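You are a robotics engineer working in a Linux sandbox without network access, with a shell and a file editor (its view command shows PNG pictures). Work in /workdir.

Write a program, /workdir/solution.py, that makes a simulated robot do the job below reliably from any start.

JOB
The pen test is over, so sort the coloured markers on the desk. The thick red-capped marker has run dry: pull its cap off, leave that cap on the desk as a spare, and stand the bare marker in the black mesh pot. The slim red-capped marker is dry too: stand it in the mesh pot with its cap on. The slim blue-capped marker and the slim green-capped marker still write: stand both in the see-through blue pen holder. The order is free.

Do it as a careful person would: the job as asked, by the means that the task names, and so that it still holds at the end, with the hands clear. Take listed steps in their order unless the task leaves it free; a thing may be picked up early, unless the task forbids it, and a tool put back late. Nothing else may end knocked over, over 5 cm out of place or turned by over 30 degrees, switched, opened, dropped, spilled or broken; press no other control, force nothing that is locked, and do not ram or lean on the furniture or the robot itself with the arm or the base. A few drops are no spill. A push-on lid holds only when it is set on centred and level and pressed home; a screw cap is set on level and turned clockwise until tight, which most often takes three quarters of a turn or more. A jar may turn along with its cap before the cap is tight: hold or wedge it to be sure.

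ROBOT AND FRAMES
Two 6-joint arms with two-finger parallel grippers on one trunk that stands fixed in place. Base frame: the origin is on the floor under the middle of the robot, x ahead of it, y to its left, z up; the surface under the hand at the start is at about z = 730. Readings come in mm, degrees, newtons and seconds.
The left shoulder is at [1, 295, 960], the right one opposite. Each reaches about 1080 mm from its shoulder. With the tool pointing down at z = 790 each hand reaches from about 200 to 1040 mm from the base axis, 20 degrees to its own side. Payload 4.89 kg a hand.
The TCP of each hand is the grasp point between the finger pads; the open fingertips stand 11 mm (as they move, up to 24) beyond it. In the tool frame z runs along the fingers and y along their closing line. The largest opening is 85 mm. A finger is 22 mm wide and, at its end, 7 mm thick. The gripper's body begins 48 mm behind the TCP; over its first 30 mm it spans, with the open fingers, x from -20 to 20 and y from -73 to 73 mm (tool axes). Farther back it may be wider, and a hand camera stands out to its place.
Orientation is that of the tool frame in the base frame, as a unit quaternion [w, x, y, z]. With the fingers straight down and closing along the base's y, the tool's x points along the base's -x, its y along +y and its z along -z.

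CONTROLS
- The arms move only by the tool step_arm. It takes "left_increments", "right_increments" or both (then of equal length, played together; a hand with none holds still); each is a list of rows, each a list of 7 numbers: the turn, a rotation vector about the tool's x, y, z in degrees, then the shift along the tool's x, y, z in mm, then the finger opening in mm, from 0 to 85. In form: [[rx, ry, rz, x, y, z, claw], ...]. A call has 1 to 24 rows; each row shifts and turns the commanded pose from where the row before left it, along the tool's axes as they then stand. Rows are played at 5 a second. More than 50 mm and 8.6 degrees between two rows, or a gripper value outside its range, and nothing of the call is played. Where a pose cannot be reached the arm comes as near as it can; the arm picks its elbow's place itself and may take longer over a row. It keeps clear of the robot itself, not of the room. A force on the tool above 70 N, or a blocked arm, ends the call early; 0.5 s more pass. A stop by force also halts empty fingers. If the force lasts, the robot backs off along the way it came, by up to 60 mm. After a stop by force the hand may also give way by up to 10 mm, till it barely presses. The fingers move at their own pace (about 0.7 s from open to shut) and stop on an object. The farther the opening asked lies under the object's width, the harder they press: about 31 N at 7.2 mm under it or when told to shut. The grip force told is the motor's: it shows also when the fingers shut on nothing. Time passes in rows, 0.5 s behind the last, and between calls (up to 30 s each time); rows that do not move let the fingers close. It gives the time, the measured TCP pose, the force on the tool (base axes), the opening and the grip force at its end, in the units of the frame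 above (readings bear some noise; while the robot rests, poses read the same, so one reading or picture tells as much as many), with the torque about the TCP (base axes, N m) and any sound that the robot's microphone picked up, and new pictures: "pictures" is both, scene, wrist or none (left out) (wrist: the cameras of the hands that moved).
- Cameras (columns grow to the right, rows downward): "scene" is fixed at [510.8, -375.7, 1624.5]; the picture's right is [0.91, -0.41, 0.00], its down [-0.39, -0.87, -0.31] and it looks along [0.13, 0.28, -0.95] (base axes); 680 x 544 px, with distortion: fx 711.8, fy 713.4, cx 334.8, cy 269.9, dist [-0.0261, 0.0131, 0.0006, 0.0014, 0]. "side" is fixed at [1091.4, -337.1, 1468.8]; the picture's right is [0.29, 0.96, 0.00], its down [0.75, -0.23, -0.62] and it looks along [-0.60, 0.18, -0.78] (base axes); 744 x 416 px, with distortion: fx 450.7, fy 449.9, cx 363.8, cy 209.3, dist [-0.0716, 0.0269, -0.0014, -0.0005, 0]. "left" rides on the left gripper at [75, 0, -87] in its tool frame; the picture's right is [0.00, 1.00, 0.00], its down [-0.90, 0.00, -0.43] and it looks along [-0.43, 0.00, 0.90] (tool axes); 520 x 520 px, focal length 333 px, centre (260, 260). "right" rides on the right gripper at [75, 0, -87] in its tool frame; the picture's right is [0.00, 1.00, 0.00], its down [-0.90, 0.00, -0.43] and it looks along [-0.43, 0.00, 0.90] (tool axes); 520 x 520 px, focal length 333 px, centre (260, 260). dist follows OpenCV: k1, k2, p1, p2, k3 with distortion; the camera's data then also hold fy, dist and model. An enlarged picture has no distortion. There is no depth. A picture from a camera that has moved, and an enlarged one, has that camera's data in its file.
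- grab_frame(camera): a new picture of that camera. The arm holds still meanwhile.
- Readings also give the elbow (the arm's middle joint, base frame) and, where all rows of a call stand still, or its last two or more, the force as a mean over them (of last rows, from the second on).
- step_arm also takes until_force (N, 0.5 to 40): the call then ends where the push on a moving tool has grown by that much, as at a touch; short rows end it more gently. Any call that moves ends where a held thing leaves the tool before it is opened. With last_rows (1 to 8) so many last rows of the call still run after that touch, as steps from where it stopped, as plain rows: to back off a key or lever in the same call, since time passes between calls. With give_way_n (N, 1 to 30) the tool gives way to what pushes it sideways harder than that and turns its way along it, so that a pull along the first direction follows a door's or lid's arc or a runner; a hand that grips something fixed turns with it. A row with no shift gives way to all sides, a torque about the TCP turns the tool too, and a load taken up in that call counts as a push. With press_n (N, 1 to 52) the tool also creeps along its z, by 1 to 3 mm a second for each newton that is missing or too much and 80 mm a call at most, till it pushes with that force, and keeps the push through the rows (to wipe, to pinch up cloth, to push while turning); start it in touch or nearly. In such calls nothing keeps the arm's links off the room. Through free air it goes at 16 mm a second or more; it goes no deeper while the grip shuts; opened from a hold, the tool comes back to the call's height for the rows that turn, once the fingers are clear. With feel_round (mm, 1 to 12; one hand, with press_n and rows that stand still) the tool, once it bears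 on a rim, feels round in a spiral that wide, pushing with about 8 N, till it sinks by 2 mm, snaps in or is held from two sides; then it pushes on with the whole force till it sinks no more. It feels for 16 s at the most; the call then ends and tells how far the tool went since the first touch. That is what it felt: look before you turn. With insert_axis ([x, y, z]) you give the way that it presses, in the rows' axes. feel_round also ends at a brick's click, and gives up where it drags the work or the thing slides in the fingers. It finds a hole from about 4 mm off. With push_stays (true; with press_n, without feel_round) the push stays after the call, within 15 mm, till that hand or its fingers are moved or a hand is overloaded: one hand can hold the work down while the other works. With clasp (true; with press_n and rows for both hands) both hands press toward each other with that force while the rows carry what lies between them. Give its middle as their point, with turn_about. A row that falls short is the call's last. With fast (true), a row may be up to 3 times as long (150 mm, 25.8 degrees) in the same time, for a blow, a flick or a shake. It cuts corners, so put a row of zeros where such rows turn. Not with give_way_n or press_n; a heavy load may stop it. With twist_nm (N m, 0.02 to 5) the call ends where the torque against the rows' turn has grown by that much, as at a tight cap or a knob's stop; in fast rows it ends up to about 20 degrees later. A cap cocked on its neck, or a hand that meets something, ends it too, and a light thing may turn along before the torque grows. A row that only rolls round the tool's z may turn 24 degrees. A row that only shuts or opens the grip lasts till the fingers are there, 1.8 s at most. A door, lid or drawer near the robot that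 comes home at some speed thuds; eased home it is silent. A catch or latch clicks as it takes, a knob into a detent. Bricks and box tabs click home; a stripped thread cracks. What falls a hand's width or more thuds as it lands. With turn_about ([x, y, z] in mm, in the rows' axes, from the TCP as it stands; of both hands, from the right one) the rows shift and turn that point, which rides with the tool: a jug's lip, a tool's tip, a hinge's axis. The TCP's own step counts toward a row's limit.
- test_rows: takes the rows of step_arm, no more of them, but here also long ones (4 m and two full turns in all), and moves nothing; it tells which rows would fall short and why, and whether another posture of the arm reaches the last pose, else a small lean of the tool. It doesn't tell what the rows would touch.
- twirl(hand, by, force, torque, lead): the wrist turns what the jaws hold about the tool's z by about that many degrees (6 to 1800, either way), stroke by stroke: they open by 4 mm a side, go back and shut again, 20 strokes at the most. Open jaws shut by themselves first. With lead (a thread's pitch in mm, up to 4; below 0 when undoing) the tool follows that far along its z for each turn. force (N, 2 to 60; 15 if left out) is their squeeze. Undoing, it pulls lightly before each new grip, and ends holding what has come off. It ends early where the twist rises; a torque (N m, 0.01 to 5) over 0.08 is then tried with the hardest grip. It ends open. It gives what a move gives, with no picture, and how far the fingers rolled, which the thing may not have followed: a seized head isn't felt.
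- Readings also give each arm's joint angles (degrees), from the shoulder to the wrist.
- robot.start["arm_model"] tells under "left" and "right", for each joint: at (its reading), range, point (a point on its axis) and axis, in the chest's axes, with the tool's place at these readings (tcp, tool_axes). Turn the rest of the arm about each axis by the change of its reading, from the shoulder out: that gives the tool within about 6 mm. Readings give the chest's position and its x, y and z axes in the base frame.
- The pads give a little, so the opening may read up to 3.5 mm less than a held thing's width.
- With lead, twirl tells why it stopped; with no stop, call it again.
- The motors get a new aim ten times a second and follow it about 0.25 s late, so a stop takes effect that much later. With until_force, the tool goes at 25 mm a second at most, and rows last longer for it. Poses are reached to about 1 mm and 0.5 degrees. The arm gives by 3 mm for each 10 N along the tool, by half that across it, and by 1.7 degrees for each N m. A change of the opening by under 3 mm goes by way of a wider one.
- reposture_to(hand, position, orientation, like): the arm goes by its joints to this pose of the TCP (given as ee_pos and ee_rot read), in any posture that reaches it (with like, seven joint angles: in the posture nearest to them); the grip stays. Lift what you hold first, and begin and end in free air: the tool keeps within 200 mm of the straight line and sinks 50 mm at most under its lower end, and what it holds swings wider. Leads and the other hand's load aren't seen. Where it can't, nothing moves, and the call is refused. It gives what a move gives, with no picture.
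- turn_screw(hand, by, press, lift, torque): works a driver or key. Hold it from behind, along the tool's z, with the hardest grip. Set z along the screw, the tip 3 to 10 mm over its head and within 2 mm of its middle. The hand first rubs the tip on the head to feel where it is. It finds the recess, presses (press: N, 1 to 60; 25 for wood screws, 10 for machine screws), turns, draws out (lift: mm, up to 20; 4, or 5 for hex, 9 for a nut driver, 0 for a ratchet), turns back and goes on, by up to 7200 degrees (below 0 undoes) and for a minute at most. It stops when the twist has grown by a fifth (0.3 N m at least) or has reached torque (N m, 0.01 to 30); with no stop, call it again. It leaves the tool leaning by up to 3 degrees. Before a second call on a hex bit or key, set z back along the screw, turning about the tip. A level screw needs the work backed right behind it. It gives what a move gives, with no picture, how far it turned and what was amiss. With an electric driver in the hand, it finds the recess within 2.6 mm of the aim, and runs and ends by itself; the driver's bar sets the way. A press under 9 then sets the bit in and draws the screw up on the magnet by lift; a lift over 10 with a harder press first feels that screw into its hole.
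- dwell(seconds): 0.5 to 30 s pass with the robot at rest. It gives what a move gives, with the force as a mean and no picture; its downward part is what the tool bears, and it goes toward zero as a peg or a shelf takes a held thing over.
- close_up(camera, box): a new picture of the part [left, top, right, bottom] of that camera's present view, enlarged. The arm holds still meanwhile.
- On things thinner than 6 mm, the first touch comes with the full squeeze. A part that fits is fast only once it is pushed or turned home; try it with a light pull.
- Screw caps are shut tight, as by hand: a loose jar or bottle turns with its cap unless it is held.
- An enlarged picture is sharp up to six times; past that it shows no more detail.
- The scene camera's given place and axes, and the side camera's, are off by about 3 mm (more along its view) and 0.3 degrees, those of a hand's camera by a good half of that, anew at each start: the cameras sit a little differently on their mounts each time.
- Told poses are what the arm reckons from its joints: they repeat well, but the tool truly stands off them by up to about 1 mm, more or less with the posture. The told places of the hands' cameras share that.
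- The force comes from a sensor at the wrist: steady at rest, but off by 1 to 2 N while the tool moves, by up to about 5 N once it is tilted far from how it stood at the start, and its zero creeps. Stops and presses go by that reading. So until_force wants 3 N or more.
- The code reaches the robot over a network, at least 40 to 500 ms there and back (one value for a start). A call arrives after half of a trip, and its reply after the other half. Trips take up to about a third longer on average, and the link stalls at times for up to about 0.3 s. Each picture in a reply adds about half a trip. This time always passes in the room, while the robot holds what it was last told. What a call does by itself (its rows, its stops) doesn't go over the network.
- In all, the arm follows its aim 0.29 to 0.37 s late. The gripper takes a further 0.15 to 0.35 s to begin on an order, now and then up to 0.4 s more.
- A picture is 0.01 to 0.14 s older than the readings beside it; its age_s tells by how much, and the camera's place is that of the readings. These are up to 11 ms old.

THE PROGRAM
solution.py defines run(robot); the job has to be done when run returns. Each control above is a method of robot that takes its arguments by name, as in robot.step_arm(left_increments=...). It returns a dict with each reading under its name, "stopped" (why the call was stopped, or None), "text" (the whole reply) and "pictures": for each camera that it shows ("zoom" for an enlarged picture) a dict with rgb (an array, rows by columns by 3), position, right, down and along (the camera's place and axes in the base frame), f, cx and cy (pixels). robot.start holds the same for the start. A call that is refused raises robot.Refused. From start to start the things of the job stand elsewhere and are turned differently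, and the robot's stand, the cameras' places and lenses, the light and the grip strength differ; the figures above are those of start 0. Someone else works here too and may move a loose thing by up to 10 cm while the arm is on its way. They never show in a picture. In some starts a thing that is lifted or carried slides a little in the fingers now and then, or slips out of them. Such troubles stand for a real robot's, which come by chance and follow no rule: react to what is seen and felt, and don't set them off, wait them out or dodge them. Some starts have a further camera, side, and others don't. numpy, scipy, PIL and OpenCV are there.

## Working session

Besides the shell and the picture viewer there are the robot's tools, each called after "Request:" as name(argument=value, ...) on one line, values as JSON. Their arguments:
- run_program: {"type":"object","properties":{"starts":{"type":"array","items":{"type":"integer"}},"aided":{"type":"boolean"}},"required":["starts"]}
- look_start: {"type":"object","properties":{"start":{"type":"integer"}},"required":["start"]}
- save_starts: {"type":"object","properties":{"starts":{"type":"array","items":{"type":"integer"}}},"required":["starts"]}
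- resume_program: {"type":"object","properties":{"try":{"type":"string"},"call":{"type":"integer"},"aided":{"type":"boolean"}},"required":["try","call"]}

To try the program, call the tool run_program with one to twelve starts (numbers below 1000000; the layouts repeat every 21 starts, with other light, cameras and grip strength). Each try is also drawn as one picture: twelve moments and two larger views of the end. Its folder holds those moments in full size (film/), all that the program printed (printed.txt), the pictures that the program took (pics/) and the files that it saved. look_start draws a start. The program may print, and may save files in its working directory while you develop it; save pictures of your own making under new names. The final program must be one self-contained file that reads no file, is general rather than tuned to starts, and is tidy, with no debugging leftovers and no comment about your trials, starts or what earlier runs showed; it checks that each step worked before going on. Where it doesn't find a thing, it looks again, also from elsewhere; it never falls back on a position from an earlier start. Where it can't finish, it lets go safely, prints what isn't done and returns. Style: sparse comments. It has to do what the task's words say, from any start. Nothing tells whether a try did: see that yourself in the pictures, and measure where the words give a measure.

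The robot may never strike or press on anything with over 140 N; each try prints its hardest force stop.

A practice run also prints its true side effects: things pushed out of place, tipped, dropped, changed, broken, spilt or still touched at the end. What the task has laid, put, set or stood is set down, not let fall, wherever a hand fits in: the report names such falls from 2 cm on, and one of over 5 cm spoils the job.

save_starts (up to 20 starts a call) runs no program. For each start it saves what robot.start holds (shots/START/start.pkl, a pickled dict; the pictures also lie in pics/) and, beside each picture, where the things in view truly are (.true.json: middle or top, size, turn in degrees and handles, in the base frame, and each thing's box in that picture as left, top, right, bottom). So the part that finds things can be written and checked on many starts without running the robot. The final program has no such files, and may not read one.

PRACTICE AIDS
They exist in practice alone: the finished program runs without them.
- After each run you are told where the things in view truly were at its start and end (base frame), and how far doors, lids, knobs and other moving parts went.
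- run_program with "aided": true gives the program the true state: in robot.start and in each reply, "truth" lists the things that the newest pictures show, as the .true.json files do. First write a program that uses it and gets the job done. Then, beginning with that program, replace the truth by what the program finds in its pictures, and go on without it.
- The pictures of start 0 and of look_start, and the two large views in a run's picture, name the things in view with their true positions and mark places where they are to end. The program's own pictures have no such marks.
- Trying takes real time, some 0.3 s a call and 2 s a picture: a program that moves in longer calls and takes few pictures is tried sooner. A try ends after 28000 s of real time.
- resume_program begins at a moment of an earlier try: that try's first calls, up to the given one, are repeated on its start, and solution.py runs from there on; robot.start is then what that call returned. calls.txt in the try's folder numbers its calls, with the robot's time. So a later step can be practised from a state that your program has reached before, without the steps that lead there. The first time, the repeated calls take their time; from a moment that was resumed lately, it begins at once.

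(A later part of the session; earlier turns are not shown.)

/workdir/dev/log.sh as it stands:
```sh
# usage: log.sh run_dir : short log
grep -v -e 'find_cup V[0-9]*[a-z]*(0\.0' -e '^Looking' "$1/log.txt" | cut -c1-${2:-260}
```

```bash
cd /workdir; cat src/e_plan.py
```

```text
# A grip: where along the rod, the angle between the fingers and the way to the butt, whether
# the camera is on the butt's side (1) or not (-1), the roll about the rod, the opening.
Grip = namedtuple("Grip", "hand along slant side roll opening")
Plan = namedtuple("Plan", "value action arguments")
OTHER = {"left": "right", "right": "left"}
HOVER, PULL, RELEASE = 130.0, 48.0, 11.0


def detours():
    """Ways round (offset at the start, offset at the goal, arch), the shortest first."""
    rises = list(np.outer((0, 60, 130, 220), UP))
    asides = [step + rise for step in ring(140, 6) for rise in rises[:2]]
    pairs = [(a, b) for a in rises for b in rises[:3]]
    pairs += [pair for aside in asides for rise in rises[::2] for pair in ((aside, rise), (rise, aside))]
    ways = [(a, b, arch) for a, b in pairs for arch in (0, 5, 12, 24)]
    return sorted(ways, key=lambda way: norm(way[0]) + 1.1 * norm(way[1]) + 11 * way[2]
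                  + 1.5 * norm((way[0] + way[1])[:2]))


DETOURS = detours()


def grips_for(name, alongs, slants, sides=(1,), rolls=(0,)):
    width = 2 * KINDS[name].radius
    return [Grip(hand, *row) for hand in OTHER
            for row in grid(alongs, slants, sides, rolls, (width + 16, width + 9))]


def grip_pose(rod, grip):
    """The tool pose for a grip on a lying rod, with the fingertips just off the desk."""
    (cos, sin), (roll_cos, roll_sin) = cos_sin(grip.slant), cos_sin(grip.roll)
    up = roll_cos * UP + roll_sin * np.cross(rod.axis, UP)
    axes = frame(-cos * rod.axis - sin * up, grip.side * (cos * up - sin * rod.axis))
    corner = 11 * abs(axes[2, 0]) + (grip.opening / 2 + 7) * abs(axes[2, 1])
    tip = rod.butt + grip.along * rod.axis + (corner + 0.8 - KINDS[rod.name].radius) / roll_cos * up
    return tip - fingertip(grip.opening) * axes[:, 2], axes


def in_tool(rod, position, axes):
    return Rod(rod.name, (rod.butt - position) @ axes, rod.axis @ axes)


def in_base(rod, position, axes):
    return Rod(rod.name, position + axes @ rod.butt, axes @ rod.axis)


def worth(room, clutter, slack):
    """How good poses are with these margins: 0 at best, minus infinity where one is impossible."""
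    value = (np.minimum(room, 10) - 10 + 0.5 * (np.clip(clutter, -24, 8) - 8)
             + 0.25 * (np.minimum(slack, 12) - 12))
    return np.where((room > 0.5) & (slack > 0), value, -np.inf)


class Planner:
    """Chooses grips, poses and paths that keep clear of everything known."""

    def __init__(self, hands, world):
        self.hands, self.world = hands, world
        self.stand_values = {}
        self.snags = []

    def margins(self, hand, position, axes, opening, load=None, skip=None, other=None, pad=0.0):
        """For tool poses: room to known things, room to clutter, and joint slack."""
        link, world = self.hands.links[hand], self.world
        joints = link.joints(position, axes)
        slack = link.slack(joints, position)
        room, clutter = np.full((2, len(slack)), -99.0)
        if other is None:
            other = self.hands.balls(OTHER[hand])
        tool = gripper_balls(opening)
        if load:
            tool = np.concatenate([tool, rod_balls(load)])
        reachable = np.flatnonzero(slack > -6)
        for part in np.array_split(reachable, len(reachable) // 100 + 1) if len(reachable) else ():
            balls = np.concatenate([placed(tool, position[part], axes[part]),
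                                    link.forward(joints[part])[2]], 1)
            points, radii = balls[..., :3], balls[..., 3]
            height = points[..., 2] - DESK + 20 * (np.arange(radii.shape[1]) < FINGER_BALLS)
            room[part] = (np.minimum(world.room(points, skip, pad), height) - radii).min(1)
            clutter[part] = (world.clutter(points) - radii).min(1)
            low, high = points.min((0, 1)) - 170, points.max((0, 1)) + 170
            near = other[((other[:, :3] > low) & (other[:, :3] < high)).all(1)]
            if len(near):
                room[part] = np.minimum(room[part], 0.2 * (gap_between(balls, near) - 8))
        return room, clutter, slack

    def grip_worth(self, rod, grips, other=None, leeway=0.0):
        """The worth of each grip, with the straight way down to it."""
        values = np.zeros(len(grips))
        for hand, opening in {(grip.hand, grip.opening) for grip in grips}:
            chosen = np.flatnonzero([(grip.hand, grip.opening) == (hand, opening) for grip in grips])
            position, axes = map(np.array, zip(*(grip_pose(rod, grips[k]) for k in chosen)))
            value = np.zeros(len(chosen))
            for heights in ((0, HOVER), (12, 24, 36, 48, 60, 75, 90, 110)):
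                left = np.flatnonzero(np.isfinite(value))
                poses = ((position[left, None] + np.outer(heights, UP)).reshape(-1, 3),
                         np.repeat(axes[left], len(heights), 0))
                room, *rest = self.margins(hand, *poses, opening, None, rod.name, other, pad=3.0)
                value[left] = np.minimum(
                    value[left], worth(room + leeway, *rest).reshape(-1, len(heights)).min(1))
            for place, pointing in self.snags:
                value -= 5 * ((norm(position - place) < 15) & (axes[..., 2] @ pointing > 0.95))
            values[chosen] = value - 2 * (opening < 2 * KINDS[rod.name].radius + 12)
        return values

    def stand_pose(self, hand, load):
        """The best tool pose for standing the held marker in its container, with its worth."""
        kind, world = KINDS[load.name], self.world
        cup = world.cups[kind.home]
        if kind.home == "pot":
            spots, leans = np.concatenate([[0 * UP], ring(11, 6), ring(21, 10)]), (0, 8, 16)
        else:
            spots, leans = COMPARTMENT * heading(cup.turn + np.arange(45, 360, 90)), (0,)
        tries = grid(np.arange(0, 360, 15), leans, np.arange(len(spots)), (0, 4, 8, 12))
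        way, (cos, sin), drop = heading(tries[:, 0]), cos_sin(tries[:, 1]), tries[:, 3]
        axis = cos * UP + sin * way
        butt = at_height(cup.centre + spots[tries[:, 2].astype(int)], FLOOR) + drop[:, None] * UP
        axes = frame(axis, way) @ frame(load.axis, UP).T
        position = butt - axes @ load.butt
        link, rise = self.hands.links[hand], (RIM[kind.home] + 18 - butt[:, 2:]) * UP
        slack = np.minimum(*(link.slack(link.joints(position + k * rise, axes), position) for k in (0, 1)))

        line = rod_balls(Rod(load.name, butt, axis))[..., :3]
        skip = "holder" if kind.home == "holder" else None
        space = np.min([world.room(line + k * rise[:, None], skip).min(1) for k in (0, 0.35, 0.7)], 0)
        space -= kind.radius
        values = 0.5 * (np.minimum(space, 16) - 16) - 0.3 * drop - 0.04 * tries[:, 1]
        if kind.home == "holder":
            values += 0.03 * (norm((butt - link.base)[:, :2]) - norm((cup.centre - link.base)[:2]) - 25)
        chosen = np.flatnonzero((slack > 0) & (space > -6))
        if not len(chosen):
            return -np.inf, None
        opening = 2 * kind.radius + RELEASE
        chosen = chosen[np.argsort(-values[chosen])[:900]]
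        room, clutter, _ = self.margins(hand, position[chosen], axes[chosen], opening)
        values = values[chosen] + worth(1.4 * room, clutter, slack[chosen])
        for k in np.argsort(-values)[:30]:
            best = chosen[k]
            above = position[best] + np.outer([0.15, 0.3, 0.6, 1], rise[best])
            if self.margins(hand, above, axes[[best] * 4], opening)[0].min() > 0.5:
                return values[k], (position[best], axes[best])
        return -np.inf, None

    def direct(self, rod):
        """A grip from which the marker can be stood in its container."""
        if rod.name == "bare":
            grips = grips_for(rod.name, (80, 83), (45, 52))
        else:
            alongs = (106, 112) if KINDS[rod.name].home == "pot" else (112, 116)
            grips = grips_for(rod.name, alongs, (45, 53, 60, 68))
        values = self.grip_worth(rod, grips)
        best = Plan(-np.inf, None, ())
        for k in np.argsort(-values):
            grip, value = grips[k], values[k] - 0.03 * abs(grips[k].slant - 58)
            if value <= best.value:
                continue
            key = (rod.name, *grip[:3])
            if key not in self.stand_values:
                load = in_tool(rod, *grip_pose(rod, grip))
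                self.stand_values[key] = self.stand_pose(grip.hand, load)[0]
            value += 0.5 * self.stand_values[key]
            if value > best.value:
                best = Plan(value, "stand", (rod.name, grip))
        return best

    def uncapping(self, rod):
        """One grip on the barrel, one on the cap, and room to pull the cap off."""
        pulled = rod._replace(butt=rod.butt + PULL * rod.axis)
        cap = rod_balls(Rod("cap", pulled.butt + KINDS["thick"].tip * rod.axis, rod.axis))[:, :3]
        spot = worth(self.world.room(cap, rod.name).min() - 9, self.world.clutter(cap).min() - 9, 99)
        nobody = np.zeros((0, 4))
        barrels = grips_for(rod.name, (25, 40), (118, 132), (1, -1))
        caps = grips_for(rod.name, (111,), (48, 60), (1, -1))
        crossing = [rod.axis[1] * self.hands.links[grip.hand].mirror[1] for grip in barrels]
        firsts = self.grip_worth(rod, barrels) - 6 * np.maximum(crossing, 0)
        seconds = np.minimum(*(self.grip_worth(r, caps, nobody) for r in (rod, pulled)))
        seconds -= [1.5 * (grip.side < 0) + 0.03 * (60 - grip.slant) for grip in caps]
        pairs = sorted(((a + b + spot, first, second) for a, first in zip(firsts, barrels)
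                        for b, second in zip(seconds, caps) if first.hand != second.hand), reverse=True)
        for value, first, second in pairs[:40]:
            if not np.isfinite(value):
                break
            link, pose = self.hands.links[first.hand], grip_pose(rod, first)
            other = np.concatenate([placed(gripper_balls(first.opening), *pose),
                                    link.forward(link.joints(*pose))[2]]) + (0, 0, 0, 5)
            if all(np.isfinite(self.grip_worth(r, [second], other)[0]) for r in (rod, pulled)):
                return Plan(value, "uncap", (first, second))
        return Plan(-np.inf, None, ())

    def next_step(self, rod):
        return self.uncapping(rod) if rod.name == "thick" else self.direct(rod)

    def free_spots(self, rod):
        """Places to lay a rod on bare desk, the handiest first."""
        kind = KINDS[rod.name]
        tries = grid(np.arange(400, 950, 30), np.arange(-500, 350, 30),
                     bearing(rod.axis) + np.arange(-180, 180, 30))
        axis, middle = heading(tries[:, 2]), at_height(tries, DESK + kind.radius)
        butt = middle - kind.length / 2 * axis
        length = kind.length + PULL * (rod.name == "thick")
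        line = chain(butt, butt + length * axis, 0, 9)[..., :3]
        free = np.minimum(self.world.to_unknown[World.cell(line)], self.world.room(line, rod.name)).min(1)
        cost = (0.012 * norm(middle - rod.butt - kind.length / 2 * rod.axis)
                + 0.012 * abs(tries[:, 2] - bearing(rod.axis)) - 0.12 * np.minimum(free, 65)
                - 0.04 * np.minimum(self.world.inset(line).min(1), 110))
        return [Rod(rod.name, butt[k], axis[k]) for k in np.argsort(cost) if free[k] > 20]

    def shifting(self, rod):
        """Any grip on a hemmed-in marker, and a spot where its next step works."""
        last = 90 if rod.name == "bare" else 120
        grips = grips_for(rod.name, np.arange(10, last + 1, 10), np.arange(45, 136, 15), (1, -1), (0, -9, 9))
        values = self.grip_worth(rod, grips) - [
            0.025 * abs(g.along - 68) + 0.03 * abs(g.slant - 90) + 0.6 * abs(g.roll) for g in grips]
        order = [k for k in np.argsort(-values) if np.isfinite(values[k])]
        order = [k for hand in OTHER for k in [k for k in order if grips[k].hand == hand][:6]]
        plans = [Plan(-np.inf, None, ())]
        for spot in self.free_spots(rod)[:400] if order else ():
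            there = self.grip_worth(spot, [grips[k] for k in order])
            best = np.argmax(values[order] + there)
            if np.isfinite(there[best]):
                after = self.next_step(spot).value
                value = values[order[best]] + there[best] + after
                plans.append(Plan(value, "shift", (grips[order[best]], spot)))
                good = [plan for plan in plans if plan.value > values[order[0]] - 9]
                if len(good) >= 5:
                    break
        return max(plans, key=lambda plan: plan.value)

    def lay_pose(self, hand, load):
        """A tool pose that lays the load on a free spot near the hand."""
        held = in_base(load, *self.hands.pose(hand))
        spots = self.free_spots(held)[:600]
        if not spots:
            raise Trouble("no free spot on the desk")
        butt, axis = (np.array([getattr(spot, key) for spot in spots]) for key in ("butt", "axis"))
        axes = frame(axis, -UP) @ frame(load.axis, UP).T
        position = butt - axes @ load.butt
        values = worth(*self.margins(hand, position, axes, 30)) - np.linspace(0, 6, len(spots))
        if not np.isfinite(values.max()):
            raise Trouble("no free spot in reach")
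        return position[values.argmax()], axes[values.argmax()]

    def look_pose(self, hand, target, distance, near=None):
        """A tool pose whose camera looks down on the target, past the fingers and their load."""
        link, load = self.hands.links[hand], self.hands.load[hand]
        tries = grid(np.arange(0, 360, 15), (0, 10, 20, 30, 40), (-0.33, 0.33) if load else (0,))
        way, (cos, sin) = heading(tries[:, 0]), cos_sin(tries[:, 1])
        axes = frame(sin * way - cos * UP, -way)
        ray = (axes @ unit(np.array([-0.16, 0, 1.03]) + tries[:, 2:] * (0, 1, 0))[..., None])[..., 0]
        position = target - distance * ray - axes @ CAMERA
        room, clutter, slack = self.margins(hand, position, axes, self.hands.opening[hand], load)
        values = worth(room - 12, clutter - 8, slack) - 0.15 * np.degrees(np.arccos(-ray[:, 2]))
        if near is None:
            values -= 0.03 * abs((tries[:, 0] + 180) % 360 - 180)
        else:
            values -= 0.03 * norm(turn_between(axes, near[1]))
        best = values.argmax()
        return (position[best], axes[best]) if np.isfinite(values[best]) else None

    def route(self, hand, start, goal, opening):
        """A clear path, direct if it can be, else by way of poses above or aside; or None."""
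        link, load = self.hands.links[hand], self.hands.load[hand]

        def path(leave, arrive, arch, step):
            a, b = (start[0] + leave, start[1]), (goal[0] + arrive, goal[1])
            middle = by_joints(link, a, b, arch, step)
            if middle:
                return ((straight(start, a, step) if leave.any() else []) + middle
                        + (straight(b, goal, step) if arrive.any() else []))

        best = (-np.inf, None)
        for count, option in enumerate(DETOURS):
            poses = path(*option, 14.0)
            if poses:
                position, axes = map(np.array, zip(start, *poses))
                room, clutter, _ = self.margins(hand, position, axes, opening, load)
                away = np.minimum(norm((position - start[0])[:, :2]), norm((position - goal[0])[:, :2]))
                spare = min((m - np.minimum(min(m[0], m[-1]) - 2 + 0.2 * away, 15)).min()
                            for m in (room, clutter + 5))
                if room.min() > min(room[0], room[-1], 3) - 1 and spare > best[0]:
                    best = (spare, option)
            if best[0] >= -0.06 * count:
                break
        return best[1] and path(*best[1], 42.0)
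```

```bash
cd /workdir; cat src/f_job.py
```

```text
class Job:
    """The steps of the job, each checked before the next."""

    FAR = {"right": (770, -290), "left": (740, 50)}
    PARK = {"right": (510, -330), "left": (510, 240)}
    SEARCH = (("right", (640, -130)), ("right", (900, -420)), ("left", (900, 100)),
              ("left", (500, 20)), ("right", (930, -130)), ("left", (700, 330)))

    def __init__(self, robot):
        self.robot = robot
        self.hands, self.world = Hands(robot), World()
        self.planner = Planner(self.hands, self.world)
        self.uncapped = False
        self.stood = set()
        self.pattern = None

    def parking(self, hand):
        return at_height(self.PARK[hand], DESK + 320), frame(-UP, [-1, 0, 0])

    def travel(self, hand, goal, opening=None):
        """Goes to the goal, by way of the parking place where there is no other way."""
        hands = self.hands
        widest = max(hands.gap(hand), opening or 0)
        for stops in ([hands.pose(hand), goal], [hands.pose(hand), self.parking(hand), goal]):
            legs = [self.planner.route(hand, a, b, widest) for a, b in zip(stops, stops[1:])]
            if all(legs):
                break
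        else:
            raise Trouble(f"no clear way for the {hand} hand")
        if opening is not None:
            hands.opening[hand] = float(opening)
        hands.play({hand: sum(legs, [])})

    def look_at(self, hand, target, distance, near=None):
        pose = self.planner.look_pose(hand, target, distance, near)
        if pose is None:
            raise Trouble(f"the {hand} hand finds no place to look from")
        self.travel(hand, pose, None if self.hands.load[hand] else 85)
        return self.hands.look(hand)

    def park(self, hand):
        if norm(self.hands.pose(hand)[0] - self.parking(hand)[0]) > 10:
            self.travel(hand, self.parking(hand), 85)

    def fixed_views(self):
        return [self.hands.look(camera) for camera in self.hands.fixed_cameras]

    def to_do(self):
        first = "bare" if self.uncapped else "thick"
        return [name for name in (first, "red", "green", "blue") if name not in self.stood]

    def survey(self):
        """Looks over the whole desk, and from further places while something is missing."""
        views = []
        for hand in OTHER:
            self.park(OTHER[hand])
            views.append(self.look_at(hand, at_height(self.FAR[hand], DESK), 400))
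            self.park(hand)
        views += [self.hands.look(hand) for hand in OTHER] + self.fixed_views()
        complete = self.interpret(views)
        for hand, target in self.SEARCH:
            if complete:
                break
            with suppress(Trouble):
                views.append(self.look_at(hand, at_height(target, DESK), 330))
            self.park(hand)
            complete = self.interpret(views)
        for name in self.to_do():
            if name not in self.world.lying and KINDS[name].home in self.world.cups:
                self.see_standing(views, name)
        self.world.map_clutter(views)

    def interpret(self, views):
        """Renews the world from these views; True if nothing is missing."""
        world = self.world
        world.outline_desk(views)
        cups = {name: world.locate_cup(views, name) for name in RIM}
        world.cups = {name: cup for name, cup in cups.items() if cup}
        world.standing = {}
        for name in sorted(self.stood):
            if cups[KINDS[name].home]:
                self.see_standing(views, name)
        names = ["red", "green", "blue"]
        names = names + ["bare", "cap"] if self.uncapped else ["thick"] + names
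        world.locate_rods(views, [name for name in names if name not in world.standing])
        self.stood -= set(world.lying)
        return all(cups.values()) and all(name in world.lying for name in self.to_do())

    def see_standing(self, views, name):
        score, rod = find_standing(views, name, self.world.cups[KINDS[name].home])
        if score > 0.4:
            self.world.standing[name] = rod
            self.stood.add(name)
        return score > 0.4

    def check_cup(self, view, name):
        """Refines a container's place from a near view; False if it is not there."""
        known = self.world.cups[name]
        score, cup = find_cup(view, name, known)[0]
        rim = view.sample(view.r, known.centre + ring(40, 16))
        if np.isfinite(rim).mean() < 0.75:
            return True
        there = confirms(score, cup, known)
        if there and (cup.error < 1.3 * known.error or not same_place(cup, known)):
            self.world.cups[name] = cup
        return there or cup.error > 3.5

    def check_rod(self, view, name):
        """Refines a lying marker's place from a near view."""
        known = self.world.lying[name]
        guess = np.r_[place_of(known)[:2], bearing(known.axis)]
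        starts = guess + grid([-5, 0, 5], [-5, 0, 5], [0])
        score, rod = fit_lying(view, name, starts)[0]
        rival = {"red": "thick", "thick": "red"}.get(name)
        least = {"thick": 0.2, "bare": 0.42}.get(name, 0.3)
        if score < least or (rival and fit_lying(view, rival, starts)[0][0] > score + 0.25):
            self.world.doubted.append(known)
            raise Trouble(f"the {KINDS[name].title} is not where it was seen")
        self.world.lying[name] = rod

    def grasp(self, name, grip):
        """Comes down on a lying marker, looking twice on the way, and grips it."""
        hands, world, hand = self.hands, self.world, grip.hand
        position, axes = grip_pose(world.lying[name], grip)
        self.planner.snags.append((position, axes[:, 2]))
        self.travel(hand, (position + HOVER * UP, axes), grip.opening)
        for height in (35, 8):
            view = hands.look(hand)
            self.check_rod(view, name)
            for cup in list(world.cups) if height > 10 else ():
                if not self.check_cup(view, cup):
                    raise Trouble(f"the {cup} is not where it was seen")
            if not np.isfinite(self.planner.grip_worth(world.lying[name], [grip], leeway=2)[0]):
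                raise Trouble(f"no room to grip the {KINDS[name].title}")
            position, axes = grip_pose(world.lying[name], grip)
            hands.line(hand, at_height(position, hands.pose(hand)[0][2]), axes)
            if hands.line(hand, position + height * UP, axes, step=12, touch=8):
                raise Trouble("the hand met something on its way down")
        hands.line(hand, position - 8 * UP, axes, step=2.5, touch=4)
        if hands.pose(hand)[0][2] > position[2] + 5:
            raise Trouble("the fingers met something beside the marker")
        hands.shift(hand, 1.3 * UP)
        hands.fingers(hand, 0)
        if not -3 < hands.gap(hand) - 2 * KINDS[name].radius < 3.8:
            hands.fingers(hand, grip.opening)
            raise Trouble(f"the fingers missed the {KINDS[name].title}")
        self.planner.snags.pop()
        rod = world.lying[name]
        hands.load[hand] = in_tool(rod, *grip_pose(rod, grip))
        self.pattern = print_on(view.unmasked(), name, rod.butt[None], rod.axis[None])[0]

    def pick(self, name, grip):
        self.park(OTHER[grip.hand])
        self.grasp(name, grip)
        del self.world.lying[name]
        self.hands.shift(grip.hand, 30 * UP, step=10)

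    def set_down(self, hand, depth):
        """Lowers the load till it touches the desk, and lets go."""
        hands = self.hands
        load = hands.load[hand]
        hands.shift(hand, -depth * UP, step=2.5, touch=4)
        hands.shift(hand, UP)
        rod = in_base(load, *hands.pose(hand))
        hands.fingers(hand, 2 * KINDS[load.name].radius + RELEASE)
        self.world.lying[load.name] = Rod(load.name, at_height(rod.butt, DESK + KINDS[load.name].radius),
                                          unit(rod.axis * (1, 1, 0)), 4.0)

    def rise(self, hand):
        height = self.hands.pose(hand)[0][2]
        self.hands.shift(hand, max(DESK + HOVER + 20 - height, 45) * UP, step=20)

    def lay(self, hand, pose):
        self.travel(hand, (pose[0] + 30 * UP, pose[1]))
        self.hands.shift(hand, -18 * UP, step=5, touch=4)
        self.set_down(hand, 22)
        self.rise(hand)

    def shift(self, grip, spot):
        """Moves a hemmed-in marker to a free spot."""
        self.pick(spot.name, grip)
        self.lay(grip.hand, grip_pose(spot, grip))

    def uncap(self, first, second):
        """Holds the barrel just off the desk with one hand and pulls the cap off with the other."""
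        hands, world, tip = self.hands, self.world, KINDS["thick"].tip
        self.park(second.hand)
        self.grasp("thick", first)
        self.grasp("thick", second)
        axis = world.lying["thick"].axis
        hands.play({hand: [(hands.pose(hand)[0] + 4 * UP, hands.pose(hand)[1])] for hand in OTHER})
        position, axes = hands.pose(second.hand)
        hands.popped = False
        try:
            hands.play({second.hand: [(position + d * axis, axes)
                                      for d in (*range(2, 16, 2), *np.linspace(18, PULL, 6))]})
        except Trouble:
            self.uncapped = hands.popped
            raise
        self.uncapped = True
        del world.lying["thick"]
        held = hands.load[second.hand]
        hands.load[second.hand] = Rod("cap", held.butt + tip * held.axis, held.axis)
        hands.load[first.hand] = hands.load[first.hand]._replace(name="bare")
        for grip in (second, first):
            self.set_down(grip.hand, 12)
            self.rise(grip.hand)
            if grip is second:
                self.park(grip.hand)

    def see_load(self, hand, view):
        """Renews the pose of the held marker; gives how far its butt has moved in the fingers."""
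        load = self.hands.load[hand]
        score, seen = find_held(view, load, self.pattern, *self.hands.pose(hand))
        if score < 0.45:
            raise Trouble(f"the {KINDS[load.name].title} is not seen in the fingers")
        self.hands.load[hand] = seen
        return norm(seen.butt - load.butt)

    def see_home(self, hand, home, near):
        """Looks down into a container, wherever it stands now, and at what stands in it."""
        world = self.world
        for _ in range(3):
            view = self.look_at(hand, world.cups[home].centre, 260, near)
            score, cup = find_cup(view, home, world.cups[home])[0]
            rivals = [s for s, other in find_cup(view, home) if not same_place(cup, other)]
            views = [view] + self.fixed_views()
            if confirms(score, cup, world.cups[home]) and max(rivals, default=0) < score + 0.15:
                world.cups[home] = cup
                for name in self.stood:
                    if KINDS[name].home == home:
                        self.see_standing(views, name)
                return views
            world.cups[home] = world.locate_cup(views, home) or world.cups[home]
        raise Trouble(f"the {home} is not where it was seen")

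    def insert(self, hand, home, wary):
        """Lowers the held marker into its container; False if something was amiss on the way."""
        hands, world = self.hands, self.world
        for _ in range(4):
            value, pose = self.planner.stand_pose(hand, hands.load[hand])
            if not np.isfinite(value):
                raise Trouble(f"this grip does not reach into the {home}")
            position, axes = pose
            butt = in_base(hands.load[hand], *pose).butt
            level = position + (RIM[home] - butt[2]) * UP
            self.travel(hand, (level + 18 * UP, axes))
            hands.line(hand, level + 18 * UP, axes)
            view = hands.look(hand)
            if self.see_load(hand, view) < 5:
                break
        else:
            return False
        slid = (in_base(hands.load[hand], *pose).butt - butt) * (1, 1, 0)
        position, level = position - slid / 2, level - slid / 2
        good = not wary or rim_in_place(view, home, world.cups[home]) > 0.35
        good = good and not hands.line(hand, level - 35 * UP, axes, step=5, touch=4)
        good = good and (not wary or rim_in_place(hands.look(hand), home, world.cups[home]) > 0.35)
        if good:
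            hands.line(hand, position, axes, step=5, touch=4)
            if hands.pose(hand)[0][2] - position[2] < 22:
                return True
        hands.line(hand, at_height(hands.pose(hand)[0], level[2] + 25), step=15)
        return False

    def stand(self, name, grip):
        """Picks a marker up by its top end and stands it in its container."""
        hands, world, hand, home = self.hands, self.world, grip.hand, KINDS[name].home
        self.pick(name, grip)
        for attempt in range(4):
            before = world.cups[home].centre
            views = self.see_home(hand, home, self.planner.stand_pose(hand, hands.load[hand])[1])
            self.see_load(hand, views[0])
            if self.insert(hand, home, wary=not attempt or norm(world.cups[home].centre - before) > 3):
                break
        else:
            raise Trouble(f"the {KINDS[name].title} does not go into the {home}")
        world.standing[name] = in_base(hands.load[hand], *hands.pose(hand))
        hands.fingers(hand, 2 * KINDS[name].radius + RELEASE)
        hands.shift(hand, 70 * UP, step=10)
        if not self.see_standing(self.see_home(hand, home, hands.pose(hand)), name):
            raise Trouble(f"the {KINDS[name].title} is not seen in the {home}")

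    def choose(self):
        """The next step: the first marker that has a good one, else the least bad."""
        self.planner.stand_values = {}
        plans = [Plan(-np.inf, None, ())]
        for hand in OTHER:
            self.park(hand)
        for name in self.to_do():
            rod, home = self.world.lying.get(name), KINDS[name].home
            if rod is None or (home and home not in self.world.cups):
                continue
            plan = self.planner.next_step(rod)
            if plan.value < -9:
                shift = self.planner.shifting(rod)
                plan = shift if shift.value > plan.value + 3 else plan
            if name == "red" and "bare" not in self.stood:
                # The bare marker goes in more easily while the pot is empty.
                plan = plan._replace(value=plan.value - 14)
            if plan.value > -8:
                return plan
            plans.append(plan)
        return max(plans, key=lambda plan: plan.value)

    def let_go(self):
        """Frees and parks both hands; a lone load is laid on a free spot."""
        hands = self.hands
        shared = all(hands.load.values()) or "thick" in self.world.lying
        for hand, load in hands.load.items():
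            if load and load.name in ("thick", "cap") and shared:
                self.set_down(hand, 12)
            elif load:
                if hands.pose(hand)[0][2] < DESK + HOVER + 60:
                    self.rise(hand)
                self.lay(hand, self.planner.lay_pose(hand, load))
        for hand in OTHER:
            if hands.pose(hand)[0][2] < DESK + HOVER + 60:
                with suppress(Trouble):
                    hands.fingers(hand, np.clip(hands.gap(hand), 24, 34))
                    self.rise(hand)
        for hand in OTHER:
            with suppress(Trouble):
                self.park(hand)

    def work(self):
        fresh, sure = False, False
        for _ in range(40):
            try:
                if not sure:
                    self.let_go()
                    self.survey()
                    fresh = sure = True
                plan = self.choose()
                if plan.action:
                    fresh = False
                    getattr(self, plan.action)(*plan.arguments)
                elif fresh:
                    break
                else:
                    sure = False
            except (Trouble, self.robot.Refused) as trouble:
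                print("Looking again:", trouble)
                sure = False

    def finish(self):
        """Leaves the hands empty and clear, and tells what is not done."""
        hands = self.hands
        with suppress(Trouble, self.robot.Refused):
            self.let_go()
        for hand in OTHER:
            with suppress(Trouble, self.robot.Refused):
                if hands.load[hand]:
                    self.set_down(hand, hands.pose(hand)[0][2] - DESK)
                    self.rise(hand)
                self.park(hand)
        for name in self.to_do():
            print("Not done:", KINDS[name].title)


def run(robot):
    job = Job(robot)
    try:
        job.work()
    finally:
        job.finish()
```

```bash
cd /workdir; sh dev/log.sh runs/013_start119 170 | head -80; cat dev/build.sh; sh dev/build.sh clean; wc -l solution.py; awk 'length>110' solution.py | wc -l; python3 -m pyflakes solution.py 2>&1 | head; grep -n "#" solution.py
```

```text
[ 13.5 c5] survey cup([ 674.7 -117.5] t0.0 e2.7) cup([ 848.  -187.5] t37.0 e2.7) thick(b[609.2 -20.3 738.5] a-0.8/0.0 e2.7) red(b[ 631.9 -198.7  736.5] a-1.7/0.0 e2.7) gr
[ 13.5 c8] choose (-1.10 shift (G(left s60 sl120 sd1 r0 o33) thick(b[484.5 -19.5 738.5] a59.2/0.0 e0.0)))
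[ 24.8 c8] fit_lying V7(0.78 thick(b[607.7 -20.2 738.5] a-0.6/0.0 e2.8))
[ 24.8 c8] fit_lying V7(0.42 red(b[612.6 -17.3 736.5] a-1.1/0.0 e2.8))
[ 24.8 c8] find_cup V7pot(0.95 cup([ 673.  -114.1] t0.0 e3.3))
[ 24.8 c8] find_cup V7holder(0.46 cup([ 849.4 -185.4] t36.9 e10.1))
[ 30.5 c8] fit_lying V8(0.77 thick(b[608.2 -19.9 738.5] a-0.7/0.0 e3.9))
[ 30.5 c8] fit_lying V8(0.41 red(b[618.6 -17.8 736.5] a-1.1/0.0 e4.1))
[ 37.5 c8] grasp gap 16.4 dz -0.3
[ 39.1 c8] pick grip 22.6
[ 51.8 c9] choose (0.00 uncap (G(right s40 sl118 sd1 r0 o33) G(left s111 sl60 sd1 r0 o33)))
[ 54.6 c9] fit_lying V9(0.37 thick(b[483.3 -18.8 738.5] a58.7/0.0 e3.0))
[ 54.6 c9] fit_lying V9(0.48 red(b[488.8 -15.4 736.5] a59.4/0.0 e3.0))
[ 61.2 c9] fit_lying V10(0.41 thick(b[482.4 -21.3 738.5] a58.8/0.0 e4.2))
[ 61.2 c9] fit_lying V10(0.36 red(b[486.  -12.6 736.5] a58.5/0.0 e4.4))
[ 68.4 c9] grasp gap 16.4 dz 0.2
[ 70.9 c9] fit_lying V11(0.84 thick(b[486.6 -15.6 738.5] a59.7/0.0 e2.1))
[ 70.9 c9] fit_lying V11(0.40 red(b[484.4 -12.4 736.5] a58.7/0.0 e2.1))
[ 76.7 c10] fit_lying V12(0.73 thick(b[486.9 -14.9 738.5] a59.6/0.0 e1.7))
[ 76.7 c10] fit_lying V12(0.35 red(b[486.7 -13.3 736.5] a60.4/0.0 e1.7))
[ 83.9 c10] grasp gap 17.6 dz -0.2
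[ 88.1 c10] play None heard=pop
[105.0 c12] choose (-0.69 stand (bare G(left s83 sl52 sd1 r0 o33)))
[109.7 c12] fit_lying V13(0.95 bare(b[484.6 -14.9 738.5] a58.6/0.0 e2.1))
[115.5 c12] fit_lying V14(0.78 bare(b[484.9 -14.7 738.5] a58.8/0.0 e1.7))
[122.6 c12] grasp gap 16.4 dz -0.3
[124.2 c12] pick grip 22.9
[131.2 c13] find_cup V15pot(0.74 cup([ 677.  -115.3] t0.0 e2.2))
[131.2 c13] find_held V15(0.88 bare(b[67.  -0.  74.5] a180.0/-38.0 e0.0)) was bare(b[66.  -0.  73.8] a180.0/-38.0 e0.0)
[138.6 c14] find_held V18(0.86 bare(b[67.2 -0.  74.6] a180.0/-37.9 e0.0)) was bare(b[67.  -0.  74.5] a180.0/-38.0 e0.0)
[138.6 c14] rim_in_place V18 pot 0.94
[142.0 c14] rim_in_place V19 pot 0.77
[145.3 c14] insert True
[151.5 c14] find_cup V20pot(0.89 cup([ 675.7 -114.4] t0.0 e2.1))
[151.5 c15] find_standing (V20 V21 V22)(0.96 bare(b[ 694.2 -111.9  734. ] a-170.2/81.3 e0.0))
[155.4 c22] choose (-2.12 shift (G(right s60 sl120 sd1 r0 o29) green(b[ 521.3 -354.4  736.5] a30.3/0.0 e0.0)))
[164.3 c22] fit_lying V23(0.69 green(b[ 539.7 -216.2  736.5] a-0.7/0.0 e2.8))
[164.3 c22] find_cup V23pot(0.59 cup([ 669.7 -121.8] t0.0 e4.7))
[164.3 c22] find_cup V23holder(0.29 cup([ 836.6 -187.5] t38.5 e10.6))
[170.1 c22] fit_lying V24(0.70 green(b[ 538.1 -216.3  736.5] a-1.1/0.0 e3.8))
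[177.0 c22] grasp gap 12.7 dz 0.1
[178.5 c22] pick grip 23.0
[190.0 c32] choose (-4.49 shift (G(right s20 sl120 sd1 r0 o29) red(b[ 458.  -208.   736.5] a88.3/0.0 e0.0)))
[201.5 c32] fit_lying V25(0.74 red(b[ 630.  -199.   736.5] a-0.9/0.0 e3.2))
[201.5 c32] fit_lying V25(0.24 thick(b[ 623.1 -201.   738.5] a-0.8/0.0 e3.2))
[201.5 c32] find_cup V25pot(0.57 cup([ 672.9 -119.9] t0.0 e3.4))
[201.5 c32] find_cup V25holder(0.40 cup([ 840.9 -186.3] t36.7 e8.5))
[207.3 c32] fit_lying V26(0.68 red(b[ 627.5 -199.   736.5] a-0.9/0.0 e4.8))
[207.3 c32] fit_lying V26(0.22 thick(b[ 618.5 -201.2  738.5] a-0.9/0.0 e4.7))
[214.6 c32] grasp gap 12.5 dz -0.0
[216.2 c32] pick grip 22.9
[231.5 c38] choose (-2.39 stand (red G(left s112 sl60 sd1 r0 o29)))
[240.8 c38] fit_lying V27(0.79 red(b[ 458.4 -203.4  736.5] a88.7/0.0 e2.1))
[240.8 c38] fit_lying V27(0.41 thick(b[ 460.8 -204.5  738.5] a89.4/0.0 e2.0))
[246.6 c39] fit_lying V28(0.87 red(b[ 458.5 -202.   736.5] a89.0/0.0 e1.7))
[246.6 c39] fit_lying V28(0.39 thick(b[ 460.8 -204.5  738.5] a89.2/0.0 e1.7))
[253.7 c39] grasp gap 14.4 dz -0.2
[255.2 c39] pick grip 23.7
[260.2 c39] find_cup V29pot(0.85 cup([ 675.1 -116.2] t0.0 e2.2))
[260.2 c40] find_standing (V29 V30 V31)(0.89 bare(b[ 679.9 -104.7  734. ] a-110.8/85.8 e0.0))
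[260.2 c40] find_held V29(0.82 red(b[99.1  0.  79.5] a180.0/-29.5 e0.0)) was red(b[97.1  0.  79.6] a180.0/-30.0 e0.0)
[265.9 c41] find_held V32(0.76 red(b[98.7  0.  79.2] a180.0/-29.4 e0.0)) was red(b[99.1  0.  79.5] a180.0/-29.5 e0.0)
[265.9 c41] rim_in_place V32 pot 0.75
[269.4 c41] rim_in_place V33 pot 0.57
[272.7 c41] insert True
[279.1 c41] find_cup V34pot(0.87 cup([ 675.1 -114.7] t0.0 e2.1))
[279.1 c42] find_standing (V34 V35 V36)(0.99 bare(b[ 695.1 -104.7  734. ] a-153.9/80.4 e0.0))
[279.1 c42] find_standing (V34 V35 V36)(1.00 red(b[ 675.1 -114.7  734. ] a180.0/80.9 e0.0))
[283.0 c42] choose (-1.02 stand (green G(right s116 sl45 sd1 r0 o29)))
[285.8 c42] fit_lying V37(0.78 green(b[ 523.6 -354.9  736.5] a30.6/0.0 e2.1))
[291.5 c43] fit_lying V38(0.74 green(b[ 523.7 -354.4  736.5] a30.6/0.0 e1.7))
[298.8 c43] grasp gap 15.3 dz -0.1
[300.3 c43] pick grip 22.6
[302.7 c43] find_cup V39holder(0.97 cup([ 848.3 -185.5] t37.3 e2.2))
[302.7 c43] find_held V39(0.76 green(b[ 79.8  -0.  106. ] a180.0/-44.8 e0.0)) was green(b[ 80.6  -0.  107.3] a180.0/-45.0 e0.0)
[307.5 c44] find_held V42(0.77 green(b[ 78.4  -0.  107.6] a180.0/-45.8 e0.0)) was green(b[ 79.8  -0.  106. ] a180.0/-44.8 e0.0)
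[307.5 c44] rim_in_place V42 holder 0.98
[310.9 c44] rim_in_place V43 holder 0.81
[314.5 c44] insert True
[321.0 c44] find_cup V44holder(0.76 cup([ 849.1 -185.2] t37.5 e2.1))
cd /workdir; cat src/a_geom.py src/b_see.py src/c_world.py src/d_hands.py src/e_plan.py src/f_job.py > dev/clean.py
if [ "$1" = clean ]; then cp dev/clean.py solution.py; else cat dev/clean.py dev/debug.py > solution.py; fi
python3 -m py_compile solution.py
1480 solution.py
0
python3.13: No module named pyflakes
22:# `tip` is where the coloured part begins, measured from the butt.
116:# Shapes are chains of balls: rows of x, y, z, radius.
829:# A grip: where along the rod, the angle between the fingers and the way to the butt, whether
830:# the camera is on the butt's side (1) or not (-1), the roll about the rod, the opening.
1413:                # The bare marker goes in more easily while the pot is empty.
```

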